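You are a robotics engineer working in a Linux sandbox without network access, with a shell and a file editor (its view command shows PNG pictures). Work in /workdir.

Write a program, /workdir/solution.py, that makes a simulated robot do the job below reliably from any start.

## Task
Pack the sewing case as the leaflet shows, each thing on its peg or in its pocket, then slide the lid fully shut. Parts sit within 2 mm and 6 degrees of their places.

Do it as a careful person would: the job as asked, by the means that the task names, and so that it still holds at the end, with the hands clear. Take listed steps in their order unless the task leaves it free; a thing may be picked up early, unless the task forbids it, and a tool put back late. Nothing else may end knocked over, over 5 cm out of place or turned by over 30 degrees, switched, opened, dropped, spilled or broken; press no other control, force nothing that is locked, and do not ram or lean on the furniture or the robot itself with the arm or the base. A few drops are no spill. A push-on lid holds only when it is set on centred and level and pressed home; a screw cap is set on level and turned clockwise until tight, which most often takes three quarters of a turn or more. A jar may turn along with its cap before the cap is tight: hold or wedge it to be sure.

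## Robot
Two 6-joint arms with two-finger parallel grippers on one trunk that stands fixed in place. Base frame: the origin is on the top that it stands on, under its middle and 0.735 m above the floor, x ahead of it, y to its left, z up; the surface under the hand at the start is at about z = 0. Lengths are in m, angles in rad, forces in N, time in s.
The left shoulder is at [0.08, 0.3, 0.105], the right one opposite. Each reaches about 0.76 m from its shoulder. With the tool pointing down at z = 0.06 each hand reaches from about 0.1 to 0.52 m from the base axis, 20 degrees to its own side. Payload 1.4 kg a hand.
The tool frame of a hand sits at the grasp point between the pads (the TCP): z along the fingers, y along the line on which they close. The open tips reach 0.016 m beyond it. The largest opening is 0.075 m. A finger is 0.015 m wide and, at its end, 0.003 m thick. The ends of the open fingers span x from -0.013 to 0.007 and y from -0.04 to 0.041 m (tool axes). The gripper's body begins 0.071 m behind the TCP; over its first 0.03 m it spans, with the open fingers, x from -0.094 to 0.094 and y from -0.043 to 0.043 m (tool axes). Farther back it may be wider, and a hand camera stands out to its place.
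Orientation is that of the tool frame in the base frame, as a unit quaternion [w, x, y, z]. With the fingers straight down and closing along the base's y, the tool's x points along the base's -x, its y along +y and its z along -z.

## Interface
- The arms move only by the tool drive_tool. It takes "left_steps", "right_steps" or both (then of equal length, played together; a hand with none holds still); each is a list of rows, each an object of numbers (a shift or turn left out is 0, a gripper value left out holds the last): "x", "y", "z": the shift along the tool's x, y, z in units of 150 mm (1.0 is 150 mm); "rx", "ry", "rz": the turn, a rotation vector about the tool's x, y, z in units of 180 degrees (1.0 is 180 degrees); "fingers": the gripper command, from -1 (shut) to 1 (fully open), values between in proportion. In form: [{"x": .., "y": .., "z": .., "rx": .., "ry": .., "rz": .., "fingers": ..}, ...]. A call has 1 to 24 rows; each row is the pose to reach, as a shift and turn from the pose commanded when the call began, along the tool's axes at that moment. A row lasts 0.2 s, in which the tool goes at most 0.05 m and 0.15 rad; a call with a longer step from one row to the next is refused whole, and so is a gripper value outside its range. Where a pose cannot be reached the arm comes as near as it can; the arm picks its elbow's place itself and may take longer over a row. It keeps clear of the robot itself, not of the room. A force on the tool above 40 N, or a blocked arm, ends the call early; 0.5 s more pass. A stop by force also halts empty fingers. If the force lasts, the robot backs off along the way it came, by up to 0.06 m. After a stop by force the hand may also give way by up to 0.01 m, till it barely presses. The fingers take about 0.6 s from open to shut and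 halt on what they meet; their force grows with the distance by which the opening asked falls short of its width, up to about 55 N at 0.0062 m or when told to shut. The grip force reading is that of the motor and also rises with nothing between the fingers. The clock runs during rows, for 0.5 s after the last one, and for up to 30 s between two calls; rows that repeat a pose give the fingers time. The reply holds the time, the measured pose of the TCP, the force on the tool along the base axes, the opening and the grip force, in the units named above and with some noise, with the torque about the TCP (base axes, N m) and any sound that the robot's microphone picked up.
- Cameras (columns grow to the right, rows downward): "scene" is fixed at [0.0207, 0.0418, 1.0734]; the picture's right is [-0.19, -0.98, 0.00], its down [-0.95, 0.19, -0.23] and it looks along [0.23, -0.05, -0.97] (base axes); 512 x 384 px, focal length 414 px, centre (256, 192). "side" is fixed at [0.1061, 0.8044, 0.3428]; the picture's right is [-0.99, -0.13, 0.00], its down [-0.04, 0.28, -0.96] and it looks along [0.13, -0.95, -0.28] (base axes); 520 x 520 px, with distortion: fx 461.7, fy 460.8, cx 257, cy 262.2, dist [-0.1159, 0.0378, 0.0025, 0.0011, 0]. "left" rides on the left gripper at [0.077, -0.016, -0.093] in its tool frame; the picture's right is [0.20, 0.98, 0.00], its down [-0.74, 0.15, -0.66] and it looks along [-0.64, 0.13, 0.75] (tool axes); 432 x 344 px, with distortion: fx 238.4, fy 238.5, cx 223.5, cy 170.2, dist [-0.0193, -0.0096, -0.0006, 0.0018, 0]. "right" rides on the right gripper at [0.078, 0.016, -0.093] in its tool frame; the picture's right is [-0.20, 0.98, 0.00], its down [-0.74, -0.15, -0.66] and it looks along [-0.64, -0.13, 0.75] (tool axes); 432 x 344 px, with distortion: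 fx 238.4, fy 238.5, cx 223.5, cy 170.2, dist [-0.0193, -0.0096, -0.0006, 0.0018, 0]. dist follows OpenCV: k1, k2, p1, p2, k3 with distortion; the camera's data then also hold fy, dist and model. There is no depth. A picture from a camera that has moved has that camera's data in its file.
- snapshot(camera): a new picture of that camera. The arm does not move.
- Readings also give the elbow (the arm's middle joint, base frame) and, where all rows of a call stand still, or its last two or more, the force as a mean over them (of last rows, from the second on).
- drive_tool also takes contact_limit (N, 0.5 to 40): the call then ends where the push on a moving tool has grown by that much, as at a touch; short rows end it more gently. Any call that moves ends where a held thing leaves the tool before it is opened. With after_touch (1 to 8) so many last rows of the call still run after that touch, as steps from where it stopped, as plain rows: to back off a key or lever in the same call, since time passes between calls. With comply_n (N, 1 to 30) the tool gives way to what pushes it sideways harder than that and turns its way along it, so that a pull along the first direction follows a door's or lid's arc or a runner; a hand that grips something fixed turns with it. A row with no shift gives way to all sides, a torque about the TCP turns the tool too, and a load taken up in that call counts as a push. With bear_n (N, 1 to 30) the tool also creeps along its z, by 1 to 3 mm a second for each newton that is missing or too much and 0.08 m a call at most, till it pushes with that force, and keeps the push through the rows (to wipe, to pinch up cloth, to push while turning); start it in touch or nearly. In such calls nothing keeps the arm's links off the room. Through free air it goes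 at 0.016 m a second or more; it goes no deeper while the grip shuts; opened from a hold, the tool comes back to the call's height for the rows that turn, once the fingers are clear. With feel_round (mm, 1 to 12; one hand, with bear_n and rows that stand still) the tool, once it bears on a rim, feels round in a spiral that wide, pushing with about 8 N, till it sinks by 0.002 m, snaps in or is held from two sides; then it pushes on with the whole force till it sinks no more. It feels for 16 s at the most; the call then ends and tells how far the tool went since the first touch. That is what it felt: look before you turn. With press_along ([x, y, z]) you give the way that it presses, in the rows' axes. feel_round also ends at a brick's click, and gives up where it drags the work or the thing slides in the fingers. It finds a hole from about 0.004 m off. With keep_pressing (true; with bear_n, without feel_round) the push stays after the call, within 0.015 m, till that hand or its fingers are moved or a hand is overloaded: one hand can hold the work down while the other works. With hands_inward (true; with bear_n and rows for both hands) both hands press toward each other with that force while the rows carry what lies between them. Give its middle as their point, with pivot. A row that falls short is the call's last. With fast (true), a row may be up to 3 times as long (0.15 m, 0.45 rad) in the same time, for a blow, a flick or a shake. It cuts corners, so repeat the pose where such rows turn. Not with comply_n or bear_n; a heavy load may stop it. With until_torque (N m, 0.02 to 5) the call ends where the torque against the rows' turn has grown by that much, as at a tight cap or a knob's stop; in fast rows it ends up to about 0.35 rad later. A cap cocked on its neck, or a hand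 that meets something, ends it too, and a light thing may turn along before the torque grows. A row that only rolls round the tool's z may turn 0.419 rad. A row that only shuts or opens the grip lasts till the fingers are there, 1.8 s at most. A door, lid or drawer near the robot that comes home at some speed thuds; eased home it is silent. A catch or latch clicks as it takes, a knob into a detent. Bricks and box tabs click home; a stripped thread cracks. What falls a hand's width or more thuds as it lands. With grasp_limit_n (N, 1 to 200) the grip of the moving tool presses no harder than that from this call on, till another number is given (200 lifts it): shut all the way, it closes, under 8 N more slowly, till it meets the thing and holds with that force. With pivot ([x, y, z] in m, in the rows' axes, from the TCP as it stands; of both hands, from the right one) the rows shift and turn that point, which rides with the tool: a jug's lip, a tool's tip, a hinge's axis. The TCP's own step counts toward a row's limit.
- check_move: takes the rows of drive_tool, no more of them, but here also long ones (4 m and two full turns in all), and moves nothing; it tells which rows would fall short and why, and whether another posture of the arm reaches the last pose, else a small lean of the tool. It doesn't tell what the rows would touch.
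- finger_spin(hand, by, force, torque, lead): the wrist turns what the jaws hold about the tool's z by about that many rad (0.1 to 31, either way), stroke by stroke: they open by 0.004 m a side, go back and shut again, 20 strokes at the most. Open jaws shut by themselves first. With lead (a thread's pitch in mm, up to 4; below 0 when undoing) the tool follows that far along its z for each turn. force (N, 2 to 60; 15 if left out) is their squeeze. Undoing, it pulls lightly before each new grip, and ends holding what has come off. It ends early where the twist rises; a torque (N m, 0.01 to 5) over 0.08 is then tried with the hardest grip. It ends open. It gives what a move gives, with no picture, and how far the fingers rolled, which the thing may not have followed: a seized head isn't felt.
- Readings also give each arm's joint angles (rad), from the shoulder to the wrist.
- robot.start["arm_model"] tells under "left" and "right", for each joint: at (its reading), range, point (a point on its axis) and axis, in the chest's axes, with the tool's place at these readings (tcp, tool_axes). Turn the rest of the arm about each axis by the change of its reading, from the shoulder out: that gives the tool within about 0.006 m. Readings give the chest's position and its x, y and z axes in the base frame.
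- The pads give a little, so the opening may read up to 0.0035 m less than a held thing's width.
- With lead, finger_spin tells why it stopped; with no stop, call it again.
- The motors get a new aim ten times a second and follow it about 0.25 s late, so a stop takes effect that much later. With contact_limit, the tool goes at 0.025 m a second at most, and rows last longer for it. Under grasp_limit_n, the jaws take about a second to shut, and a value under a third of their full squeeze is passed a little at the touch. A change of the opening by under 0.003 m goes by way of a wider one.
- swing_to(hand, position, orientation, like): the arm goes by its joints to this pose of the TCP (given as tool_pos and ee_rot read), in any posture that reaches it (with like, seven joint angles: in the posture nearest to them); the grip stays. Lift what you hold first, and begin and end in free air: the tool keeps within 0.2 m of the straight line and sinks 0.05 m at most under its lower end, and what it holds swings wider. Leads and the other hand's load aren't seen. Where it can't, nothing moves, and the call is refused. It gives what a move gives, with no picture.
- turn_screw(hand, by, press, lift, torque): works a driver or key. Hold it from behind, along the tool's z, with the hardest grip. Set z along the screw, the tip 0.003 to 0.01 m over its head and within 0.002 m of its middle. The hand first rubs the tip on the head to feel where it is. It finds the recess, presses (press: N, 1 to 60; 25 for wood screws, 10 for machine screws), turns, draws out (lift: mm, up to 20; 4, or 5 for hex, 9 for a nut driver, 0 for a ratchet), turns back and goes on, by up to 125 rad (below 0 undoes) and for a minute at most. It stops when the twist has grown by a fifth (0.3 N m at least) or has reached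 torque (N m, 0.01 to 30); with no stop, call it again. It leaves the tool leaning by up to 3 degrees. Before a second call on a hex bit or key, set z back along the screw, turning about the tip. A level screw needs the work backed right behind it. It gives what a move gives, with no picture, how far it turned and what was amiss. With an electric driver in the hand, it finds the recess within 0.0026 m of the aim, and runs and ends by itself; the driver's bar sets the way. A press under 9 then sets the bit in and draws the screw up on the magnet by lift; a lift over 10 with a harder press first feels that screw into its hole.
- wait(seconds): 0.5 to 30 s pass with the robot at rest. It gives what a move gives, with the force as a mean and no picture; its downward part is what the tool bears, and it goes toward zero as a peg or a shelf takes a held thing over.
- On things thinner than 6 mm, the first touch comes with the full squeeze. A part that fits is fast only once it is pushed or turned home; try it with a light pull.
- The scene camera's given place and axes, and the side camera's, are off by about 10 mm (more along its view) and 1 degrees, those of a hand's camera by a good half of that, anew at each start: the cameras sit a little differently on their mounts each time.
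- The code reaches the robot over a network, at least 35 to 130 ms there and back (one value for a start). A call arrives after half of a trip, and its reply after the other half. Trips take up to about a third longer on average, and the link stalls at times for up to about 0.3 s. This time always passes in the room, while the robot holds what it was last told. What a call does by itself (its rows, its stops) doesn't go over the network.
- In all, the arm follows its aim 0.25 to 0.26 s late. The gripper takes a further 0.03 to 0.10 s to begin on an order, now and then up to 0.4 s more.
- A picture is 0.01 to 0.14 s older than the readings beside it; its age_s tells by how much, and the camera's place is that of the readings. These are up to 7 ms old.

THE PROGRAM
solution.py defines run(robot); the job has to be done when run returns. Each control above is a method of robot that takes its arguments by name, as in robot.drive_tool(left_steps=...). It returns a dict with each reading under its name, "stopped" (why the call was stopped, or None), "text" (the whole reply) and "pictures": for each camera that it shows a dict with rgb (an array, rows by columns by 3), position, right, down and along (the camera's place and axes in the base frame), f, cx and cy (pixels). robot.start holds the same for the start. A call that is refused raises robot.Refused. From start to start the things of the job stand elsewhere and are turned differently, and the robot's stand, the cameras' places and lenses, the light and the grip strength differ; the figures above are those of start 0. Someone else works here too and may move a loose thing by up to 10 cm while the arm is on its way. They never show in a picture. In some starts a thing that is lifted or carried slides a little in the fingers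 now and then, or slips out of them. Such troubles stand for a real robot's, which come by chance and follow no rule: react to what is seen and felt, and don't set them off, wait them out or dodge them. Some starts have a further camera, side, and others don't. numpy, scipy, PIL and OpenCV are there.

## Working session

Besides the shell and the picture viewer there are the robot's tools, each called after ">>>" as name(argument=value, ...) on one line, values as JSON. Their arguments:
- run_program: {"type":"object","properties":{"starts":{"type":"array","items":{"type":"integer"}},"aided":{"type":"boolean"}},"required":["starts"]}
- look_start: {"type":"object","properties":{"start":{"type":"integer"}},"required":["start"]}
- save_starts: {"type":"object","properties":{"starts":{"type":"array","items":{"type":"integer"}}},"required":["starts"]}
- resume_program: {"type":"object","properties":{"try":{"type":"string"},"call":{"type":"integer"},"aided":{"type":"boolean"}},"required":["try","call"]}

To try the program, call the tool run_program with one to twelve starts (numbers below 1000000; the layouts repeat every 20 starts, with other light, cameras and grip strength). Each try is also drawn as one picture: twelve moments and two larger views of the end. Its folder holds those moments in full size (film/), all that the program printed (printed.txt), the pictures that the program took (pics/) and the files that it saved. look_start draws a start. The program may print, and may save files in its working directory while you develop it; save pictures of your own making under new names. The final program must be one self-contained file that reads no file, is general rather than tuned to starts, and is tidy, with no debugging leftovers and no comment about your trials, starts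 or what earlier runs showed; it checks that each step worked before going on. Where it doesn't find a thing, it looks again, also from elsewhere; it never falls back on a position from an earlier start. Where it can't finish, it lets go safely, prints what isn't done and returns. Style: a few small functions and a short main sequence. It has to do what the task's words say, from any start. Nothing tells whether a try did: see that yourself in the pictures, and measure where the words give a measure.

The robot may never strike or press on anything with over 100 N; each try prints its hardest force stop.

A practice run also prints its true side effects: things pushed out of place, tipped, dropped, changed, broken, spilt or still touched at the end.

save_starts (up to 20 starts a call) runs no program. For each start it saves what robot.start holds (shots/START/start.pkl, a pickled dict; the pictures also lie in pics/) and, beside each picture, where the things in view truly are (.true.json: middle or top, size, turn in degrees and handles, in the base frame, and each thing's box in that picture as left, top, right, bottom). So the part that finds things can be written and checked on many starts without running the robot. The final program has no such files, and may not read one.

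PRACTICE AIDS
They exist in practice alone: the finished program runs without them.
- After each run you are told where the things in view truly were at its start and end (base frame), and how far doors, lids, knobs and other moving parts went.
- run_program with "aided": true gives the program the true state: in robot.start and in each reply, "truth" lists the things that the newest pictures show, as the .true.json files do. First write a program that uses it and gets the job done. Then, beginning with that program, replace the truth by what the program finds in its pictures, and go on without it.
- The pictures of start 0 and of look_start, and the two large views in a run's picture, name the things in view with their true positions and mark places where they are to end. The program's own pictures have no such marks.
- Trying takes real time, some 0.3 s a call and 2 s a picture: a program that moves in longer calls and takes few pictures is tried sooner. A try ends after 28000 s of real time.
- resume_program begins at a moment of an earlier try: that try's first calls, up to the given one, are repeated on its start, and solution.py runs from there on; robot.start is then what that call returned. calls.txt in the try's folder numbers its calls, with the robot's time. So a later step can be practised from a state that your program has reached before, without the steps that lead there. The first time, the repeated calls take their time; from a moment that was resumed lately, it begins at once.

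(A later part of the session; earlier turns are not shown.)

```bash
cd /workdir && sed -n 330,740p solution.py
```

```text
        steps += np.linalg.solve(stiffness, ((votes * misses).sum(0) @ slopes - drift - steps)[..., None])[..., 0]
    return max(0, merit.max() / len(slopes)), steps[merit.argmax()]


class View:
    """A picture freed of lens distortion and colour cast.  A body is a pair (solids, pose)."""

    def __init__(self, picture, gains, pose=None, blockers=()):
        self.focal = np.array([picture["f"], picture.get("fy", picture["f"])])
        self.centre = np.array([picture["cx"], picture["cy"]]) - 0.5
        self.rgb = np.asarray(picture["rgb"], np.float32) * np.float32(gains)
        self.size = np.array(self.rgb.shape[1::-1])
        self.lens = np.diag([*self.focal, 1.0])
        self.lens[:2, 2] = self.centre
        if picture.get("dist") is not None:
            maps = cv2.initUndistortRectifyMap(self.lens, np.asarray(picture["dist"], float), None, self.lens,
                                               self.rgb.shape[1::-1], cv2.CV_32FC1)
            self.rgb = cv2.remap(self.rgb, *maps, cv2.INTER_CUBIC, borderMode=cv2.BORDER_REPLICATE)
        if pose is None:
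            axes = np.array([picture["right"], picture["down"], picture["along"]]).T
            pose = frame(picture["position"], rot(rotvec(axes)))
        self.pose, self.back, self.blockers = pose, inv(pose), list(blockers)
        self.code, self.maps = colour_code(cv2.GaussianBlur(self.rgb, (0, 0), 0.6)), {}

    def flatten(self, local):
        return local[..., :2] / np.maximum(local[..., 2:], MM) * self.focal + self.centre

    def project(self, points):
        return self.flatten(apply(self.back, points))

    def rays(self, pixels):
        return np.concatenate([(pixels - self.centre) / self.focal, np.ones_like(pixels[..., :1])], -1)

    def shows(self, pixels, border=3):
        return ((pixels >= border) & (pixels <= self.size - 1 - border)).all(-1)

    def sample(self, pixels, material=None):
        """The colours at an array of pixels, or their likeness to a material."""
        if material and material not in self.maps:
            self.maps[material] = likeness(self.code, material).astype(np.float32)
        return cv2.remap(self.maps.get(material, self.rgb), pixels.astype(np.float32), None,
                         cv2.INTER_LINEAR, borderMode=cv2.BORDER_REPLICATE)

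    def cast(self, bodies, pixels):
        """The solid that each pixel should show (or None), and its depth."""
        rays = self.rays(pixels).astype(np.float32)
        depth, seen = np.full(len(rays), np.inf), np.full(len(rays), None)
        for solids, pose in [*bodies, *self.blockers]:
            local = self.back @ pose
            back = inv(local).astype(np.float32)
            for solid in solids:
                corners = self.flatten(in_front(apply(local, solid.corners)))
                low, high = corners.min(0, initial=np.inf), corners.max(0, initial=-np.inf)
                near = np.flatnonzero(((pixels >= low) & (pixels <= high)).all(1))
                if len(near):
                    slope = rays[near] @ (solid.planes[:, :3] @ back[:3, :3]).T + np.float32(1e-12)
                    cross = -(solid.planes @ back[:, 3]) / slope
                    enter = np.where(slope < 0, cross, 0).max(1)
                    hit = (enter < np.where(slope > 0, cross, np.inf).min(1)) & (enter < depth[near])
                    depth[near[hit]], seen[near[hit]] = enter[hit], solid
        return seen, depth

    def match(self, solids, pose, shifts, others=()):
        """Shift a body to where its colours suit the picture best; returns a score and the pose."""
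        corners = in_front(apply(self.back @ pose, np.vstack([solid.corners for solid in solids])))
        box = np.clip(self.flatten(corners), 0, self.size - 1)
        if len(box) < 3 or np.ptp(box, axis=0).min() < 2:
            return 0.0, pose
        margin = 0.2 * np.ptp(box, axis=0).min() + 1
        pixels = lattice(*np.linspace(box.min(0) - margin, box.max(0) + margin, 30).T).reshape(-1, 2)
        pixels = pixels[self.shows(pixels, 0)]
        seen, depth = self.cast([(solids, pose), *others], pixels)
        own, around = np.array([solid in solids and solid.traced for solid in seen]), np.isinf(depth)
        if own.sum() < 20:
            return 0.0, pose
        depth[around] = depth[own][cdist(pixels[around], pixels[own]).argmin(1)]
        points = np.float32(self.rays(pixels) * depth[:, None]) + np.float32(shifts @ self.pose[:3, :3])[:, None]
        moved = cv2.perspectiveTransform(points, np.c_[self.lens, np.zeros(3)])
        labels = materials_of(seen) * own
        scores, weights = [], []
        for material, count in zip(*np.unique(labels[own], return_counts=True)):
            like = self.sample(moved, material)
            outside = like @ around / max(around.sum(), count)
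            scores.append(like @ (labels == material) / count - 0.7 * outside)
            weights.append(count ** 0.3 * (1.05 - outside.mean()))
        scores = np.average(scores, axis=0, weights=weights)
        return scores.max(), frame(shifts[scores.argmax()]) @ pose

    def outline(self, solid, pose, spacing):
        """Points along a solid's silhouette, with the outward normals in the picture."""
        corners = in_front(apply(self.back @ pose, solid.corners))
        if len(corners) < 3:
            return np.zeros((0, 3)), np.zeros((0, 2))
        order = cv2.convexHull(self.flatten(corners).astype(np.float32), returnPoints=False)[:, 0]
        ring = corners[np.r_[order, order[0]]]
        steps = np.diff(self.flatten(ring), axis=0)
        run = np.r_[0, np.cumsum(norm(steps, axis=1))]
        marks = np.arange(spacing / 2, run[-1], spacing)
        side = np.searchsorted(run, marks) - 1
        share = ((marks - run[side]) / np.diff(run)[side])[:, None]
        a, b = (1 - share) / ring[side, 2:], share / ring[side + 1, 2:]
        points = (a * ring[side] + b * ring[side + 1]) / (a + b)
        keep = self.shows(self.flatten(points))
        return apply(self.pose, points[keep]), unit(steps[side[keep]][:, ::-1] * [1, -1])

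    def edges(self, solids, pose, others=(), spacing=2.5):
        """A body's visible edges: points in its frame, normals, materials within and beyond."""
        traced = [solid for solid in solids if solid.traced]
        lines = [self.outline(solid, pose, spacing) for solid in traced]
        owner = np.repeat(np.array(traced), [len(points) for points, _ in lines])
        points, normals = (np.concatenate(column) for column in zip(*lines))
        probes = self.project(points) + np.array([-1.6, -0.3, 0.5, 1.6])[:, None, None] * normals
        seen = self.cast([(solids, pose), *others], probes.reshape(-1, 2))[0].reshape(4, -1)
        deep, within, beyond, far = materials_of(seen)
        keep = (within != beyond) | np.array([solid.creased for solid in owner], bool)
        keep &= (seen[1] == owner) & (deep == within) & (beyond == far)
        beyond = beyond * np.array([solid in solids for solid in seen[2]], bool)
        return apply(inv(pose), points[keep]), normals[keep], within[keep], beyond[keep]

    def steps_across(self, pixels, normals, within, beyond, reach):
        """The three likeliest edges on a line across each expected one: offsets and strengths."""
        line = pixels[:, None] + np.arange(-reach - 2, reach + 3)[:, None] * normals[:, None]
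        along = (normals[:, ::-1] * [1, -1])[:, None]
        rgb = sum(self.sample(line + k * along) for k in range(-2, 3)) / 5
        change = rgb[:, 3:-1] - rgb[:, 1:-3]
        slope = norm(change - 0.5 * change.mean(-1, keepdims=True), axis=-1)
        strength = np.tanh(slope / ((rgb[:, 4:] + rgb[:, :-4]).mean(-1) / 2 + 15) / 0.08) ** 2
        code = colour_code(rgb)
        for material in set(within) | set(beyond) - {0}:
            rows = within == material
            like = likeness(code[rows], material)
            strength[rows] *= (0.5 + 0.5 * like[:, :-4]) * (1 - 0.5 * like[:, 4:])
            rows = beyond == material
            strength[rows] *= 0.6 + 0.4 * likeness(code[rows, 4:], material)
        left, mid, right = slope[:, :-2], slope[:, 1:-1], slope[:, 2:]
        strength = strength[:, 1:-1] * ((mid >= left) & (mid > right))
        offsets = np.clip((right - left) / (2 * (2 * mid - left - right) + 1e-6), -0.5, 0.5)
        best = np.argsort(-strength, axis=1)[:, :3]
        return np.take_along_axis(offsets, best, 1) + best - (reach - 1), np.take_along_axis(strength, best, 1)

    def fit(self, solids, guess, slack, others=(), axes=np.eye(3)):
        """Draw a body onto the picture's edges; returns a score and the pose.

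        The slack tells how far off the guess may be, in mm along and degrees about the axes."""
        pose, score = guess, 0.0
        spring = np.kron(np.eye(2), axes.T) / (np.repeat([MM, DEG], 3) * slack)[:, None]
        for reach in (26, 16, 8, 5, 3) if slack[0] >= 10 else (12, 8, 5, 3):
            points, normals, within, beyond = self.edges(solids, pose, others)
            if len(points) < 12:
                return 0.0, guess
            local = apply(self.back @ pose, points)
            pull = normals * self.focal / local[:, 2:]
            pull = np.c_[pull, -(pull * local[:, :2]).sum(1) / local[:, 2]] @ self.back[:3, :3]
            slopes = np.c_[pull, np.cross(points @ pose[:3, :3].T, pull)] @ inv(spring)
            drift = spring @ np.r_[pose[:3, 3] - guess[:3, 3], rotvec(pose @ inv(guess))]
            score, step = consensus(slopes, drift, reach,
                                    *self.steps_across(self.flatten(local), normals, within, beyond, reach))
            step = inv(spring) @ step
            pose = frame(pose[:3, 3] + step[:3], rot(step[3:]) @ pose[:3, :3])
        return score, pose


# ---------------------------------------------------------------- finding things

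CELL = 2 * MM
TABLE = lattice(np.arange(0.04, 0.62, CELL), np.arange(-0.56, 0.56, CELL), [0.0])[:, :, 0]
MAT_TOP = 6 * MM
# Scores: beyond doubt, enough anywhere, enough where expected, and enough where expected and mostly hidden.
SURE, FOUND, TRACKED, GLIMPSED = 0.52, 0.43, 0.40, 0.30


def square(radius, count, axes=(X, Y)):
    steps = np.linspace(-radius, radius, count)
    return lattice(steps, steps).reshape(-1, 2) @ np.array(axes)


def from_above(view, material, height):
    """A material's likeness over the table's cells at some height."""
    pixels = view.project(TABLE + Z * height)
    return view.sample(pixels, NAMES.index(material)) * view.shows(pixels, 0)


def patches(view, mark, height, region, count):
    """The places in a region of the table that look most like a thing's mark."""
    material, _, width = mark
    plan, size = from_above(view, material, height), int(width * MM / CELL) | 1
    contrast = (cv2.blur(plan, (size, size)) - 0.8 * cv2.blur(plan, (2 * size + 7,) * 2)) * region
    for _ in range(count):
        cell = np.unravel_index(contrast.argmax(), contrast.shape)
        if contrast[cell] < 0.04:
            return
        yield TABLE[cell] + Z * height
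        cv2.circle(contrast, (int(cell[1]), int(cell[0])), size + 10, 0, -1)


def resting(thing, tip, angle, floor):
    """A thing's pose over the origin, tipped and turned by so many degrees."""
    axes = rot(Z * angle * DEG) @ rot(tip * DEG)
    return frame(Z * (floor + thing.half @ np.abs(axes[2])), axes)


def is_toppled(thing, pose):
    return len(thing.rests) > 1 and tilt(pose) > 50 * DEG


def candidates(view, thing, region, others=(), floor=4 * MM, mark=None):
    """Poses at which a thing's colours suit the picture, with their scores, the best first."""
    mark = mark or thing.mark
    shifts, found = square(max(8, 0.4 * mark[2]) * MM, 9), []
    for place in patches(view, mark, floor + thing.half[2] + mark[1][2] * MM, region, 3):
        for tip, angles in thing.rests:
            for angle in angles:
                pose = resting(thing, tip, angle, floor)
                pose[:2, 3] = (place - apply(pose, mm(*mark[1])))[:2]
                found.append(view.match(thing.solids, pose, shifts, others))
    return sorted(found, key=first, reverse=True)


def measure(view, thing, guess, shifts, slack, others=(), axes=np.eye(3)):
    """A thing's exact pose near a guess, with a score from its edges and its colours."""
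    pose = view.match(thing.solids, guess, shifts, others)[1]
    sharpness, pose = view.fit(thing.solids, pose, slack, others, axes)
    colour = max(0, view.match(thing.solids, pose, square(0, 1), others)[0])
    return np.sqrt(sharpness * colour) * thing.faintness, pose


def refine(view, thing, guess, radius, others=()):
    """Measure a thing that rests on the table or in the case."""
    if thing in PARTS:
        return measure(view, thing, guess, square(radius, 13), (8, 8, 2.5, 7, 7, 20), others)
    return max([measure(view, thing, guess, shifts, (10, 10, 5, 3, 3, 5), others)
                for shifts in (square(0, 1), square(radius, 11))], key=first)


def squared(thing, hold):
    """A pose in the tool frame as the closing pads leave it: centred between them and square to them."""
    across = hold[1, :3] * [1, 1, 0] if thing.is_round and abs(hold[1, 2]) < 0.8 else np.round(hold[1, :3] * 0.7)
    return frame(hold[:3, 3] * [1, 0, 1], rot(between(hold[:3, :3] @ across, Y)) @ hold[:3, :3])


def refine_held(view, thing, tool, hold, others):
    """Measure a thing in the fingers, where it may have slid or swung; gives its pose in the tool frame."""
    found = []
    for swing in np.array([0, 12, -12, 25, -25, 45, -45]) * DEG:
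        guess = tool @ frame(PINCH, rot(Y * swing)) @ frame(-PINCH) @ squared(thing, hold)
        shifts = square((12 if swing else 3) * MM, 13, tool[:3, [0, 2]].T)
        slack = (4, 0.7, 4, 1.5, 5, 10 if thing is LID else 1.5)
        score, pose = measure(view, thing, guess, shifts, slack, others, tool[:3, :3])
        found.append((score * (1 - 0.25 * abs(swing)), pose))
        if found[0][0] > SURE:
            break
    score, pose = max(found, key=first)
    return score, inv(tool) @ pose


def visible_share(view, thing, pose, others):
    points = lattice(*np.linspace(thing.corners.min(0), thing.corners.max(0), 7)[1:-1].T).reshape(-1, 3)
    pixels = view.project(apply(pose, points))
    seen, depth = view.cast([(thing.solids, pose), *others], pixels)
    own = np.array([solid in thing.solids for solid in seen]) | (depth > apply(view.back @ pose, points)[:, 2])
    return np.mean(own & view.shows(pixels))


def ranked(view, thing, found, others):
    """Scored poses, the best first; toppled and partly hidden ones count less."""
    def weight(pose):
        share = visible_share(view, thing, pose, others) / (0.8 if thing in PARTS else 0.4)
        return min(share, 1) * (share > 0.6) * (0.85 if is_toppled(thing, pose) else 1)

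    return sorted([(score * weight(pose), pose) for score, pose in found if score > 0.15], key=first, reverse=True)


def search(view, thing, region, others=(), floor=4 * MM):
    """The best pose for a thing anywhere in a region of the table, with its score."""
    found = candidates(view, thing, region, others, floor)
    poses = [pose for score, pose in ranked(view, thing, found, others) if score]
    poses = sum(([pose for pose in poses if round(pose[2, 2]) == up][:3 + (up == 0)] for up in (1, 0, -1)), [])
    found = [refine(view, thing, pose, 0.06 * thing.size[0] * MM, others) for pose in poses]
    return max(ranked(view, thing, found, others), key=first, default=(0.0, None))


def search_grooves(view, case, others):
    """The best pose for a lid that lies in the case's grooves or leans on their open end, with its score."""
    shut = case @ frame(mm(*LID.seat))
    shifts = np.outer(np.linspace(-0.09, 0.1, 39), case[:3, 0])
    lying = view.match(LID.solids, shut @ frame(X * 0.09), shifts, others)[1]
    found = [measure(view, LID, guess, square(0, 1), (10, 1, 1, 0.5, 1, 0.5), others, case[:3, :3])
             for guess in (shut, lying)]
    return max(*found, refine(view, LID, shut @ frame(mm(215, 0, -23), rot(Y * 12 * DEG)), 20 * MM, others), key=first)


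def mat_bounds(view):
    """The near right and far left corners of the cutting mat."""
    green = from_above(view, "mat", MAT_TOP) > 0.6
    rows, columns = np.flatnonzero(green.sum(1) > 40), np.flatnonzero(green.sum(0) > 15)
    if not len(rows) or not len(columns):
        raise Trouble("the mat is not in sight")
    return TABLE[rows[0], columns[0], :2], TABLE[rows[-1], columns[-1], :2]


def camera_mount(picture, gains, tool, opening):
    """Where a hand's camera truly sits in the tool frame, told from the fingers in its picture."""
    view, fingers, slack = View(picture, gains), gripper(opening), (8, 8, 8, 0.3, 0.3, 0.3)
    fits = [view.fit(fingers, frame(shift) @ tool, slack) for shift in square(10 * MM, 5, view.back[:2, :3])]
    pose = max(fits, key=first)[1]
    return inv(view.fit(fingers, frame(pose[:3, 3], tool[:3, :3]), slack)[1]) @ view.pose


# ---------------------------------------------------------------- the arms

JOINTS = [0, 1, 3, 4, 5, 6]
NIMBLE = [1, 3, 4]                                  # shoulder and wrist: they make the finest steps
DEAD_BAND = np.array([5, 14, 9, 9, 8, 8]) * 0.001   # how far friction lets each joint lag, in rad
DOWN = np.diag([-1.0, 1.0, -1.0])
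FULL_OPENING = 0.075
TRAVEL_HEIGHT = 0.112


def pointing(yaw, lean=0.0):
    """Tool axes with the fingers down, the camera facing yaw, and the tips leaning that way."""
    return rot(Z * yaw) @ rot(-Y * lean) @ DOWN


def spaced(corners):
    """Poses a row's length apart on straight lines through the corners, and a rest at the end."""
    steps = inv(corners[:-1]) @ np.array(corners[1:])
    lengths = np.maximum(norm(steps[:, :3, 3], axis=1) / 0.04, norm(rotvec(steps), axis=1) / 0.13) + 1e-9
    run = np.r_[0, lengths.cumsum()]
    marks = np.interp(np.linspace(0, run[-1], int(run[-1]) + 2)[1:-1], run, range(len(run)))
    return [blend(corners[int(mark)], corners[int(mark) + 1], mark % 1) for mark in marks] + [corners[-1]] * 2


class Chain:
    """An arm's kinematics: a turret, three joints in one plane, a sideways joint and a roll."""

    def __init__(self, model, chest):
        self.rest, self.limits = np.array(model["at"])[JOINTS], np.array(model["range"])[JOINTS].T
        self.points, self.axes = np.array(model["point"])[JOINTS] + chest, unit(np.array(model["axis"])[JOINTS])
        self.tool = frame(np.add(model["tcp"], chest), rot(rotvec(np.array(model["tool_axes"]).T)))
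        wrist = self.points[4] + self.axes[4] * (self.axes[4] @ (self.points[5] - self.points[4]))
        self.wrist, self.base = apply(inv(self.tool), wrist), self.points[0] * [1, 1, 0]
        self.links = norm(np.diff([*self.points[1:4], wrist], axis=0), axis=1)
        self.signs = np.sign((self.axes * [Z, Y, Y, Y, self.tool[:3, 0], self.tool[:3, 2]]).sum(1))
        self.zero = self.rest - self.signs * self.posture(self.tool)
        self.error = np.zeros(6)    # how far each joint truly is from its reading

    def bearing(self, position):
        return heading(position - self.base)

    def forward(self, angles):
        """The tool's pose, and how its place changes with each joint."""
        pose, points, axes = np.eye(4), [], []
        for point, axis, angle in zip(self.points, self.axes, angles + self.error - self.rest):
            points.append(apply(pose, point))
            axes.append(pose[:3, :3] @ axis)
            swing = rot(axis * angle)
            pose = pose @ frame(point - swing @ point, swing)
        pose = pose @ self.tool
        return pose, np.cross(axes, pose[:3, 3] - points).T

    def within_limits(self, angles, margin):
        return self.forward(np.clip(angles, self.limits[0] + margin, self.limits[1] - margin))[0]

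    def posture(self, poses):
        x, y, z = np.moveaxis(poses[..., :3, :3], -1, 0)
        wrist = poses[..., :3, :3] @ self.wrist + poses[..., :3, 3] - self.base
        out = unit(wrist * [1, 1, 0])
        side, (upper, fore, last) = np.cross(Z, out), self.links
        pitch = np.arctan2(-z[..., 2], (z * out).sum(-1))
        far = (wrist * out).sum(-1) - norm((self.points[1] - self.base)[:2]) - last * np.cos(pitch)
        high = wrist[..., 2] - self.points[1, 2] + last * np.sin(pitch)
        elbow = np.arccos(np.clip((far ** 2 + high ** 2 - upper ** 2 - fore ** 2) / (2 * upper * fore), -1, 1))
        shoulder = np.arctan2(-high, far) - np.arctan2(fore * np.sin(elbow), upper + fore * np.cos(elbow))
        return np.stack([heading(out), shoulder, elbow, pitch - shoulder - elbow, -np.arcsin((z * side).sum(-1)),
                         np.arctan2((x * side).sum(-1), (y * side).sum(-1))], -1)

    def angles(self, poses):
        return self.zero + self.signs * self.posture(poses) - self.error

    def true(self, reading):
        return self.forward(self.angles(reading) + self.error)[0]

    def reading(self, pose):
        return self.forward(self.angles(pose) - self.error)[0]

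    def margin(self, poses):
        """The least distance of a joint from its end at these poses; below 0 they are out of reach."""
        angles = self.angles(poses)
        return np.minimum(angles - self.limits[0] - [0, 0, 0.3, 0, 0, 0], self.limits[1] - angles).min(-1)

    def eased(self, pose):
        """The pose with the tool leaning outward just enough for the arm to reach it."""
        across = rot(Z * self.bearing(pose[:3, 3])) @ -Y
        trials = np.array([frame(pose[:3, 3], rot(across * lean * DEG) @ pose[:3, :3]) for lean in range(0, 80, 2)])
        trials = trials[self.margin(trials) > 0.025]
        if not len(trials):
            raise Trouble("a pose is out of reach")
        return trials[0]


class Arm:
    """One arm with its gripper and camera."""

    def __init__(self, robot, name):
        self.robot, self.name, self.reply = robot, name, robot.start
        self.chain = Chain(robot.start["arm_model"][name], robot.start["chest position"])
        self.gains = white_balance(robot.start["pictures"][name])
        self.mount = camera_mount(robot.start["pictures"][name], self.gains, self.pose, self.opening)
        self.load = self.hold = self.source = None  # the thing held, its pose in the tool frame, and where it lay
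        self.resync()
```

```bash
cd /workdir && sed -n 740,1200p solution.py
```

```text
    @property
    def reading(self):
        axes = Rotation.from_quat(np.roll(self.reply[self.name + "_ee_rot"], -1)).as_matrix()
        return frame(self.reply[self.name + "_tool_pos"], axes)

    @property
    def pose(self):
        return self.chain.true(self.reading)

    @property
    def aim(self):
        return self.chain.true(self.order)

    @property
    def opening(self):
        return self.reply[self.name + "_grip_width"]

    def look(self):
        picture = self.robot.snapshot(camera=self.name)["pictures"][self.name]
        return View(picture, self.gains, self.pose @ self.mount, [(gripper(self.opening), self.pose)])

    def resync(self):
        """Order a known pose, since rows count from the ordered one."""
        self.order = self.chain.reading(self.chain.within_limits(self.chain.angles(self.pose), 0.03))
        try:
            self.reply = self.robot.swing_to(
                hand=self.name, position=self.order[:3, 3].tolist(),
                orientation=np.roll(Rotation.from_matrix(self.order[:3, :3]).as_quat(), 1).tolist())
        except self.robot.Refused:
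            self.order = self.reading

    def rows(self, poses, opening=None):
        steps = inv(self.order) @ np.array([self.chain.reading(pose) for pose in poses])
        values = np.c_[steps[:, :3, 3] / 0.15, rotvec(steps) / np.pi]
        if opening is not None:
            values = np.c_[values, np.full(len(steps), min(1, 2 * opening / FULL_OPENING - 1))]
        keys = ("x", "y", "z", "rx", "ry", "rz", "fingers")
        return {self.name + "_steps": [dict(zip(keys, row)) for row in values.round(7).tolist()]}

    def can_travel(self, goal):
        try:
            return "fall short" not in self.robot.check_move(**self.rows(sum(self.route(goal), [])[1:]))["text"]
        except (self.robot.Refused, Trouble):
            return False

    def play(self, poses, opening=None, **options):
        """Drive through the poses, one a row."""
        for begin in range(0, len(poses), 24):
            batch = poses[begin:begin + 24]
            self.reply = self.robot.drive_tool(**self.rows(batch, opening), **options)
            self.order = self.chain.reading(batch[-1])
            reason = self.reply["stopped"] or "out of reach" in self.reply["text"] and "out of reach"
            if reason:
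                self.resync()
                raise Trouble(f"the {self.name} arm stopped: {reason}")

    def follow(self, corners, opening=None):
        """Drive along straight lines through the corners, each of which takes at least a row."""
        poses = [pose for pair in zip([self.aim] + corners, corners) for pose in spaced(pair)[:-1]]
        self.play(poses + poses[-1:], opening)

    def route(self, goal):
        """Three lists of corners: up, over everything on the table, and down to the goal."""
        chain, legs = self.chain, []
        for end in (self.aim, goal):
            rise, out = max(0, TRAVEL_HEIGHT - end[2, 3]), (end[:3, 3] - chain.base) * [1, 1, 0]
            shifts = [Z * rise * share for share in (0, 0.33, 0.67, 1)]
            shifts.append(Z * rise + unit(out) * max(0, 0.18 - norm(out)))
            legs.append([chain.eased(frame(shift) @ end) for shift in shifts])
        tops = np.array([leg[-1] for leg in legs])
        across = [chain.forward(angles)[0] for angles in np.linspace(*chain.angles(tops), 12)]
        across = [chain.eased(raised(pose, z - pose[2, 3])) for pose, z in zip(across, np.linspace(*tops[:, 2, 3], 12))]
        return [[self.aim] + legs[0][1:4], legs[0][3:] + across[1:-1] + legs[1][:2:-1], legs[1][3::-1]]

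    def travel(self, goal, opening=None):
        self.play([pose for leg in self.route(goal) for pose in spaced(leg)], opening)

    def glide(self, goal, speed=0.05):
        """Go straight from where the tool is, leading each joint by the lag of its friction."""
        begin = self.pose
        count = int(norm(goal[:3, 3] - begin[:3, 3]) / (0.2 * speed)) + 2
        angles = self.chain.angles(np.array([blend(begin, goal, share) for share in np.linspace(0, 1, count)]))
        lead = 0.8 * DEAD_BAND * np.tanh(np.diff(angles, axis=0) * count / 0.004)
        self.follow([self.chain.within_limits(row, 0.004) for row in angles[1:] + lead])

    def settle(self, goal, tolerance):
        """Bring the tool to a pose near by, ending with small steps of the nimble joints."""
        lead = 0.8 * DEAD_BAND
        for attempt in range(9):
            miss, twist = goal[:3, 3] - self.pose[:3, 3], norm(rotvec(inv(goal) @ self.pose))
            if attempt < 2 and (norm(miss) > 3.5 * MM or twist > DEG):
                self.glide(goal)
            elif norm(miss * [1, 1, 0.4]) > tolerance:
                angles, change = self.chain.angles(self.pose), np.zeros(6)
                change[NIMBLE] = np.linalg.solve(self.chain.forward(angles)[1][:, NIMBLE], miss).clip(-0.02, 0.02)
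                self.follow([self.chain.within_limits(angles + change + lead * np.tanh(change / 0.001), 0.004)])
                left = (angles + change - self.chain.angles(self.pose)) * np.tanh(change / 0.002)
                lead = np.clip(lead + 0.7 * left, 0.2 * DEAD_BAND, 2 * DEAD_BAND)
            else:
                return

    def grip(self, opening, force=200):
        self.play([self.aim] * 6, opening, grasp_limit_n=force)


# ---------------------------------------------------------------- choosing grips

PINCH = mm(0, 0, 9)     # the middle of the pads' ends in the tool frame
HOVER = 55 * MM
NARROW = 6 * MM         # how much wider than a thing the fingers open to let go
LEANS = np.array([0, 10, 20, 30, 38, -10, -20, -30, -38]) * DEG
ALL_ROUND = np.arange(0, 360, 15) * DEG
# The plain grip and those for tight spots: cost, spare opening in mm, sideways cant and twist in degrees.
STYLES = [(0, 16, 0, 0), (2, 8, 0, 0), (5, 9, 13, 0), (5, 9, -13, 0), (7, 12, 0, 90), (9, 9, 24, 0), (9, 9, -24, 0)]


def hand_spheres(opening):
    """Middles and radii of balls that outline the fingers, the gripper's body, camera and wrist."""
    sections = [[np.interp(-z, -FINGER[:, 0], column) for column in FINGER.T] for z in np.linspace(14.4, -50, 12)]
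    fingers = [(x, side * (opening / MM / 2 + y), z) for z, x0, x1, y0, y1 in sections
               for x, y in ((x0, y0), (x0, y1), (x1, y0), (x1, y1), ((x0 + x1) / 2, y1)) for side in (1, -1)]
    groups = [(fingers, 1), (lattice(np.linspace(-84, 0, 7), np.linspace(-36, 36, 6), [-76]), 10),
              (lattice([72, 86], np.linspace(-30, 30, 5), [-89]), 10), (lattice([96], [-26, 0, 26], [-108]), 14),
              (lattice([-44], [0], [-120, -160, -200]), 42)]
    return (np.vstack([np.reshape(points, (-1, 3)) for points, _ in groups]) * MM,
            np.concatenate([np.full(np.size(points) // 3, radius) for points, radius in groups]) * MM)


def boxes(thing, pose):
    """A thing as obstacles: (pose, half size, radius of the upright edges)."""
    if thing in PARTS:
        return [(pose, thing.half, thing.half[0] * thing.is_round)]
    spans = [(solid.corners.min(0), solid.corners.max(0)) for solid in thing.solids
             if NAMES[solid.material] in ("walnut", "pine", "lid")]
    return [(pose @ frame((low + high) / 2), (high - low) / 2, 0) for low, high in spans]


def distance(points, obstacles):
    """How far points are from the nearest obstacle."""
    least, flat = np.full(points.size // 3, 1.0), np.float32(points.reshape(-1, 3))
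    for pose, half, radius in obstacles:
        x, y, z = (np.abs(apply(np.float32(inv(pose)), flat)) - np.float32(half - [radius, radius, 0])).T
        side = np.hypot(x.clip(0), y.clip(0)) + np.maximum(x, y).clip(None, 0) - radius
        least = np.minimum(least, np.hypot(side.clip(0), z.clip(0)) + np.maximum(side, z).clip(None, 0))
    return least.reshape(points.shape[:-1])


def awkwardness(arm, poses, opening, obstacles, rise):
    """A cost for each tool pose, from which the tool must also rise; infinite if it cannot be had."""
    margin = np.minimum(arm.chain.margin(poses), arm.chain.margin(raised(poses, rise)))
    cost, usable = np.full(margin.shape, np.inf), margin > 0.02
    points, radii = hand_spheres(opening)
    points = points @ poses[usable][:, :3, :3].transpose(0, 2, 1) + poses[usable][:, None, :3, 3]
    gaps = np.minimum(distance(points, obstacles), points[..., 2] + 5 * MM) - radii
    gap = (gaps - 2 * MM * (radii > MM)).min(1, initial=1)
    roll = arm.chain.angles(poses[usable])[:, 5]
    from_other_arm = norm(points[:, -1, :2] - arm.chain.base[:2] * [1, -1], axis=1)
    cost[usable] = np.where(gap > -3 * MM, 6 * np.exp(-gap / (3 * MM)), np.inf)
    cost[usable] += 3 * np.exp(-margin[usable] / 0.05) + 0.1 * roll ** 2 + np.exp((0.19 - from_other_arm) / 0.03)
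    return cost


def is_hidden(arm, poses, point, case):
    """For each tool pose, whether a wall of the case stands between the hand's camera and a point."""
    eyes = (poses @ arm.mount)[:, :3, 3]
    sight = point + unit(eyes - point)[:, None] * np.arange(0.03, 0.12, 0.005)[:, None]
    return distance(sight, boxes(CASE, case)).min(1) < 5 * MM


def grips(thing, pose, cant=0, twist=0):
    """Ways to take a thing where it lies: tool poses in its frame, a row for each lean."""
    up, pinch = pose[2, :3], mm(*thing.pinch)
    if is_toppled(thing, pose) and up[2] > -0.7:
        up = unit(up * [1, 1, 0]) if thing.is_round else np.round(up * 0.7)
        stance, yaws = np.array([Z, np.cross(up, Z), up]).T, (0, np.pi)
        pinch = Z * max(0, 12 * MM - norm(thing.half * up))
    else:
        stance, yaws = rot(X * np.pi * (up[2] < 0)), ALL_ROUND if thing.is_round else (0, np.pi)
    canted = frame(mm(0, 0, 5), rot(X * cant * DEG)) @ frame(mm(0, 0, 2 * bool(cant) - 5) - PINCH)
    return np.array([[frame(axes=stance) @ frame(pinch, pointing(yaw + twist * DEG, lean)) @ canted
                      for yaw in yaws] for lean in LEANS])


def width_between_pads(thing, hold):
    return 2 * thing.half[np.abs(hold[1, :3]).argmax()]


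def seats(thing, case):
    """All poses in which a thing counts as in its place."""
    yaws = ALL_ROUND if thing.is_round and thing is not LID else (0, np.pi)
    return np.array([case @ frame(mm(*thing.seat), rot(Z * yaw)) for yaw in yaws])


def placings(part, case, hold):
    """Tool poses that put a held part into its place, or as deep as the fingertips allow."""
    poses = seats(part, case) @ inv(hold)
    tips = (poses @ [[-0.006, 0.007], [0, 0], [0.015, 0.015], [1, 1]])[:, 2].min(1)
    poses[:, 2, 3] += (apply(case, mm(*part.seat[:2], 13.8))[2] - tips).clip(0)
    return poses


# ---------------------------------------------------------------- keeping track of the table

Option = namedtuple("Option", "cost arm tool opening", defaults=[FULL_OPENING])


def footprint(thing, pose):
    """The table's cells that a thing covers."""
    low, high = thing.corners.min(0), thing.corners.max(0)
    local = apply(inv(pose), TABLE + Z * apply(pose, (low + high) / 2)[2])
    return ((local > low) & (local < high)).all(-1)


def viewpoints(point, extra):
    """Tool poses whose camera sees a point below the fingertips, and a cost for each."""
    poses, costs = [], []
    for depth, lean, yaw in product(mm(85, 130, 180, 240) + extra, np.arange(-20, 51, 10) * DEG, ALL_ROUND[::2]):
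        pose = frame(point, pointing(yaw, lean)) @ frame([0.52 * depth - 0.03, 0, -depth])
        poses.append(raised(pose, max(0, 0.1 - pose[2, 3])))
        costs.append(20 * depth + 4 * lean ** 2)
    return np.array(poses), np.array(costs)


class Bench:
    """The two arms, and where things were last seen."""

    def __init__(self, robot):
        self.robot, self.poses = robot, {}
        self.arms = [Arm(robot, "left"), Arm(robot, "right")]
        self.busy = list(self.arms)
        self.gains, self.scene_error = white_balance(robot.start["pictures"]["scene"]), np.zeros(3)
        self.mat, self.packed, self.sightings = None, [], []
        self.tried = []     # tool poses from which a hand has looked or gripped
        self.leads = {}     # doubtful sightings that deserve a closer look: score and place
        self.models = {thing: thing for thing in (CASE, LID, *PARTS)}
        self.lenience = dict.fromkeys(self.models, 1.0)     # grows for a thing that shows badly in this light

    def clear_for(self, user=None):
        """Fold away each arm but this one."""
        for arm in self.busy:
            if arm is not user:
                bearing = np.copysign(45 * DEG, arm.chain.base[1])
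                arm.travel(frame(arm.chain.base + rot(Z * bearing) @ mm(150, 0, 118), pointing(bearing, 15 * DEG)))
        self.busy = [user] if user else []

    def scene(self, picture):
        return View({**picture, "position": picture["position"] - self.scene_error}, self.gains)

    def overview(self):
        self.clear_for(None)
        return self.robot.snapshot(camera="scene")["pictures"]["scene"]

    def fixtures(self):
        """The camera's pole, the leaflet behind the mat, the wall beside it, and the arms' bases."""
        near, far = self.mat
        leaflet = frame([far[0] + 0.025, (near[1] + far[1]) / 2 - 0.02, 0], rot(Y * 25 * DEG)) @ frame(mm(50, 0, 0))
        found = [(np.eye(4), mm(50, 50, 400), 50 * MM), (leaflet, mm(50, 280, 300), 0),
                 (frame(Y * (near[1] - 0.35)), mm(900, 100, 900), 0)]
        return found + [(frame(arm.chain.base), mm(radius, radius, height), radius * MM)
                        for arm in self.arms for radius, height in ((76, 84), (35, 150))]

    def seat(self, part):
        return seats(part, self.poses[CASE])[0]

    def known(self):
        return {**self.poses, **{part: self.seat(part) for part in self.packed}}

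    def obstacles(self, ignored=None):
        return self.fixtures() + [box for thing, pose in self.known().items() if thing is not ignored
                                  for box in boxes(thing, pose)]

    def others(self, ignored):
        return [(self.models[thing].solids, pose) for thing, pose in self.poses.items() if thing is not ignored]

    def vacant(self, wanted):
        """The cells in front of the leaflet on which no other thing is known to lie."""
        cells = TABLE[..., 0] < self.mat[1][0] + 0.03
        for thing, pose in self.poses.items():
            if wanted not in (thing, CASE):
                cells &= ~footprint(thing, pose)
        return cells

    def shows_case(self, view):
        return self.busy[0].load is not LID and visible_share(view, CASE, self.poses[CASE], self.others(CASE)) > 0.5

    def accept(self, view, thing, score, pose, least):
        """Note a measured pose if its score is good enough; returns whether it was."""
        if score * self.lenience[thing] < least:
            if score > self.leads.get(thing, [GLIMPSED])[0]:
                self.leads[thing] = score, pose[:3, 3]
            return False
        self.poses[thing] = pose
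        self.leads.pop(thing, None)
        if thing is CASE and self.shows_case(view):
            arm = self.busy[0]
            self.sightings.append((arm.chain, arm.reading, inv(arm.pose) @ pose))
        return True

    def glimpse(self, view):
        """Measure the case where little of it shows, keeping close to how it stood when last seen well."""
        chain, reading, seen = self.sightings[-1]
        guess = chain.true(reading) @ seen
        guess[:2, 3] = self.poses[CASE][:2, 3]
        score, pose = measure(view, self.models[CASE], guess, square(0, 1), (10, 10, 2, 0.5, 0.5, 1), self.others(CASE))
        if score > GLIMPSED:
            self.poses[CASE] = pose
        return score > GLIMPSED

    def case_with(self, thing):
        """The case's model with one more thing in its place."""
        solids = [Solid(NAMES[solid.material], solid.corners / MM + thing.seat) for solid in thing.solids]
        return replace(CASE, solids=self.models[CASE].solids + solids)

    def note_packed(self, part):
        self.models[CASE] = self.case_with(part)
        self.packed.append(part)
        del self.poses[part]

    def track(self, view, thing, least):
        """Measure a thing about where it was last seen."""
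        model, others = self.models[thing], self.others(thing)
        if visible_share(view, model, self.poses[thing], []) < (0.5 if thing in PARTS else 0.15):
            return False
        return self.accept(view, thing, *refine(view, model, self.poses[thing], 20 * MM, others), least)

    def spot(self, view, thing, least=FOUND):
        """Search the nearer part of a hand's picture for a thing: on the table, then in the case and on the lid."""
        near = norm(TABLE - view.pose[:3, 3], axis=-1) < (0.33 if thing in PARTS else 0.45)
        others = self.others(thing)
        found = [search(view, self.models[thing], near & self.vacant(thing), others)]
        if thing is LID:
            found.append(search_grooves(view, self.poses[CASE], others))
        elif thing in PARTS and found[0][0] < SURE:
            found += [search(view, thing, near & footprint(base, pose), others, apply(pose, mm(*base.mark[1]))[2])
                      for base, pose in self.poses.items() if base not in PARTS]
        return self.accept(view, thing, *max(found, key=first), least)

    def recognise(self, view, thing):
        """Measure a thing that should be in a picture, though it may have been moved."""
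        if thing in PARTS:
            return self.spot(view, thing) or self.track(view, thing, GLIMPSED)
        if thing is CASE and self.sightings and not self.shows_case(view) and self.glimpse(view):
            return True
        return self.track(view, thing, SURE) or self.spot(view, thing) or self.track(view, thing, TRACKED)

    def staleness(self, poses):
        """A cost for doing again what was tried before."""
        return sum(1.5 * alike(poses, pose) for pose in self.tried)

    def cheapest(self, options):
        """The cheapest option that its arm can get to, with the other arm out of the way; else None."""
        for option in sorted(options, key=first)[:60]:
            self.clear_for(option.arm)
            if option.arm.can_travel(raised(option.tool, -4 * MM)):
                return option
        return None

    def look_at(self, point, extra=0.0, arms=None, across=(0, 0, 0)):
        """Take a hand's picture of a point on the table, if wished looking across some direction."""
        poses, costs = viewpoints(point, extra)
        costs += 6 * (poses[:, :3, 0] @ across) ** 2 + self.staleness(poses)
        options = []
        for arm in arms or self.arms:
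            cost = costs + sum(3 * is_hidden(arm, poses, point + Z * up, self.poses[CASE]) for up in mm(-10, 10))
            cost += awkwardness(arm, poses, FULL_OPENING, self.fixtures(), 10 * MM) - 0.5 * (arm in self.busy)
            options += [Option(cost[k], arm, poses[k]) for k in np.flatnonzero(cost < np.inf)]
        best = self.cheapest(options)
        if not best:
            raise Trouble("no hand can look there")
        self.tried.append(best.tool)
        best.arm.travel(best.tool, best.opening)
        return best.arm.look()

    def hints(self, thing, picture):
        """Where a picture of the scene camera suggests that a thing is."""
        mark, places = ("china", (0, 0, 6), 16) if thing.name == "thimble" else thing.mark, []
        for _, pose in candidates(self.scene(picture), thing, self.vacant(thing), mark=mark):
            if all(norm(pose[:3, 3] - place) > 0.06 for place in places):
                places.append(np.r_[pose[:2, 3], 20 * MM])
        return places[:2]

    def places_to_look(self, thing, picture):
        """Where the thing was, where the scene camera suggests, the case, and then all over the table."""
        for _ in range(3):
            if thing in self.poses:
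                yield np.r_[self.poses[thing][:2, 3], 20 * MM]
            yield from self.hints(thing, picture or self.overview())
            yield raised(self.poses[CASE], 20 * MM)[:3, 3]
            for y, x in product((-400, 400, 200, 0, -200), (240, 420, 140)):
                if thing in self.leads:
                    yield self.leads[thing][1]
                    del self.leads[thing]
                yield mm(x, y, 15)
            picture, self.lenience[thing] = None, 1.15 * self.lenience[thing]

    def locate(self, thing, picture=None, arms=None):
        """Find a thing with the hand cameras; parts not yet found are noted on the way."""
        for point in self.places_to_look(thing, picture):
            try:
                view = self.look_at(point, 0.02 if thing in PARTS else 0.07, arms)
            except Trouble:
                continue
            if self.recognise(view, CASE) and thing is CASE:
                return
            for other in PARTS[::-1]:
                if other is not thing and other not in self.known():
                    self.spot(view, other, SURE)
            if thing is not CASE and self.spot(view, thing):
                return
        raise Lost(f"the {thing.name} is nowhere to be seen")

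    def calibrate(self):
        """Learn the joints' errors from the case, which stands level and mostly stays put between looks."""
        chains, readings, seen = map(np.array, zip(*self.sightings))
        cases = np.array([chain.true(reading) for chain, reading in zip(chains, readings)]) @ seen
        stayed = (apart(cases[1:], cases[:-1]) < 25 * MM) & (norm(np.diff(cases[:, :2, 0], axis=0), axis=1) < 8 * DEG)

        def misfit(errors):
            self.arms[0].chain.error, self.arms[1].chain.error = errors.reshape(2, 6) * DEG
            tools = np.array([chain.true(reading) for chain, reading in zip(chains, readings)])
            cases = tools @ seen
            moves = np.diff(cases, axis=0)[stayed]
            terms = [errors / 2.5, (tools - readings)[:, :3, 3] / (5 * MM * len(tools) ** 0.5),
                     cases[:, :2, 2] / (0.5 * DEG), (cases[:, 2, 3] - MAT_TOP) / (3 * MM),
                     moves[:, :2, 0] / (0.7 * DEG), moves[:, :2, 3] / (4 * MM)]
            return np.concatenate(terms, axis=None)

        known = np.concatenate([arm.chain.error for arm in self.arms]) / DEG
        misfit(least_squares(misfit, known, loss="soft_l1", f_scale=2, ftol=1e-3).x)
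        self.poses[CASE] = chains[-1].true(readings[-1]) @ seen[-1]

    def survey(self):
        """Find the mat and the case from above, then everything with the hands."""
        picture = self.overview()
        self.mat = mat_bounds(self.scene(picture))
        score, rough = search(self.scene(picture), CASE, self.vacant(CASE))
        self.poses[CASE] = rough if score else frame([*np.mean(self.mat, axis=0), MAT_TOP])
        for arm in self.arms:
            self.locate(CASE, picture, [arm])
        self.calibrate()
        if score and apart(rough, self.poses[CASE]) < 0.07:
            self.scene_error = (rough - self.poses[CASE])[:3, 3] * [1, 1, 0]
            self.mat = mat_bounds(self.scene(picture))
        places = {thing: self.hints(thing, picture) + [np.zeros(3)] for thing in (LID, *PARTS)}
        for thing in sorted(places, key=lambda thing: places[thing][0][1] + (thing.name == "thimble")):
            if thing not in self.poses:
                self.locate(thing, picture)


# ---------------------------------------------------------------- taking and putting down

DETOUR = 5.0    # the cost of setting a part down to take it anew


def placing_costs(bench, arm, part, hold):
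    poses = placings(part, bench.poses[CASE], hold)
    cost = awkwardness(arm, poses, width_between_pads(part, hold) + NARROW, bench.obstacles(part), 35 * MM)
    aiming = (part.stroke + 5) * MM
    for weight, up in ((6, aiming), (3, aiming - part.half[2])):
        cost += weight * is_hidden(arm, raised(poses, aiming), raised(bench.seat(part), up)[:3, 3], bench.poses[CASE])
```

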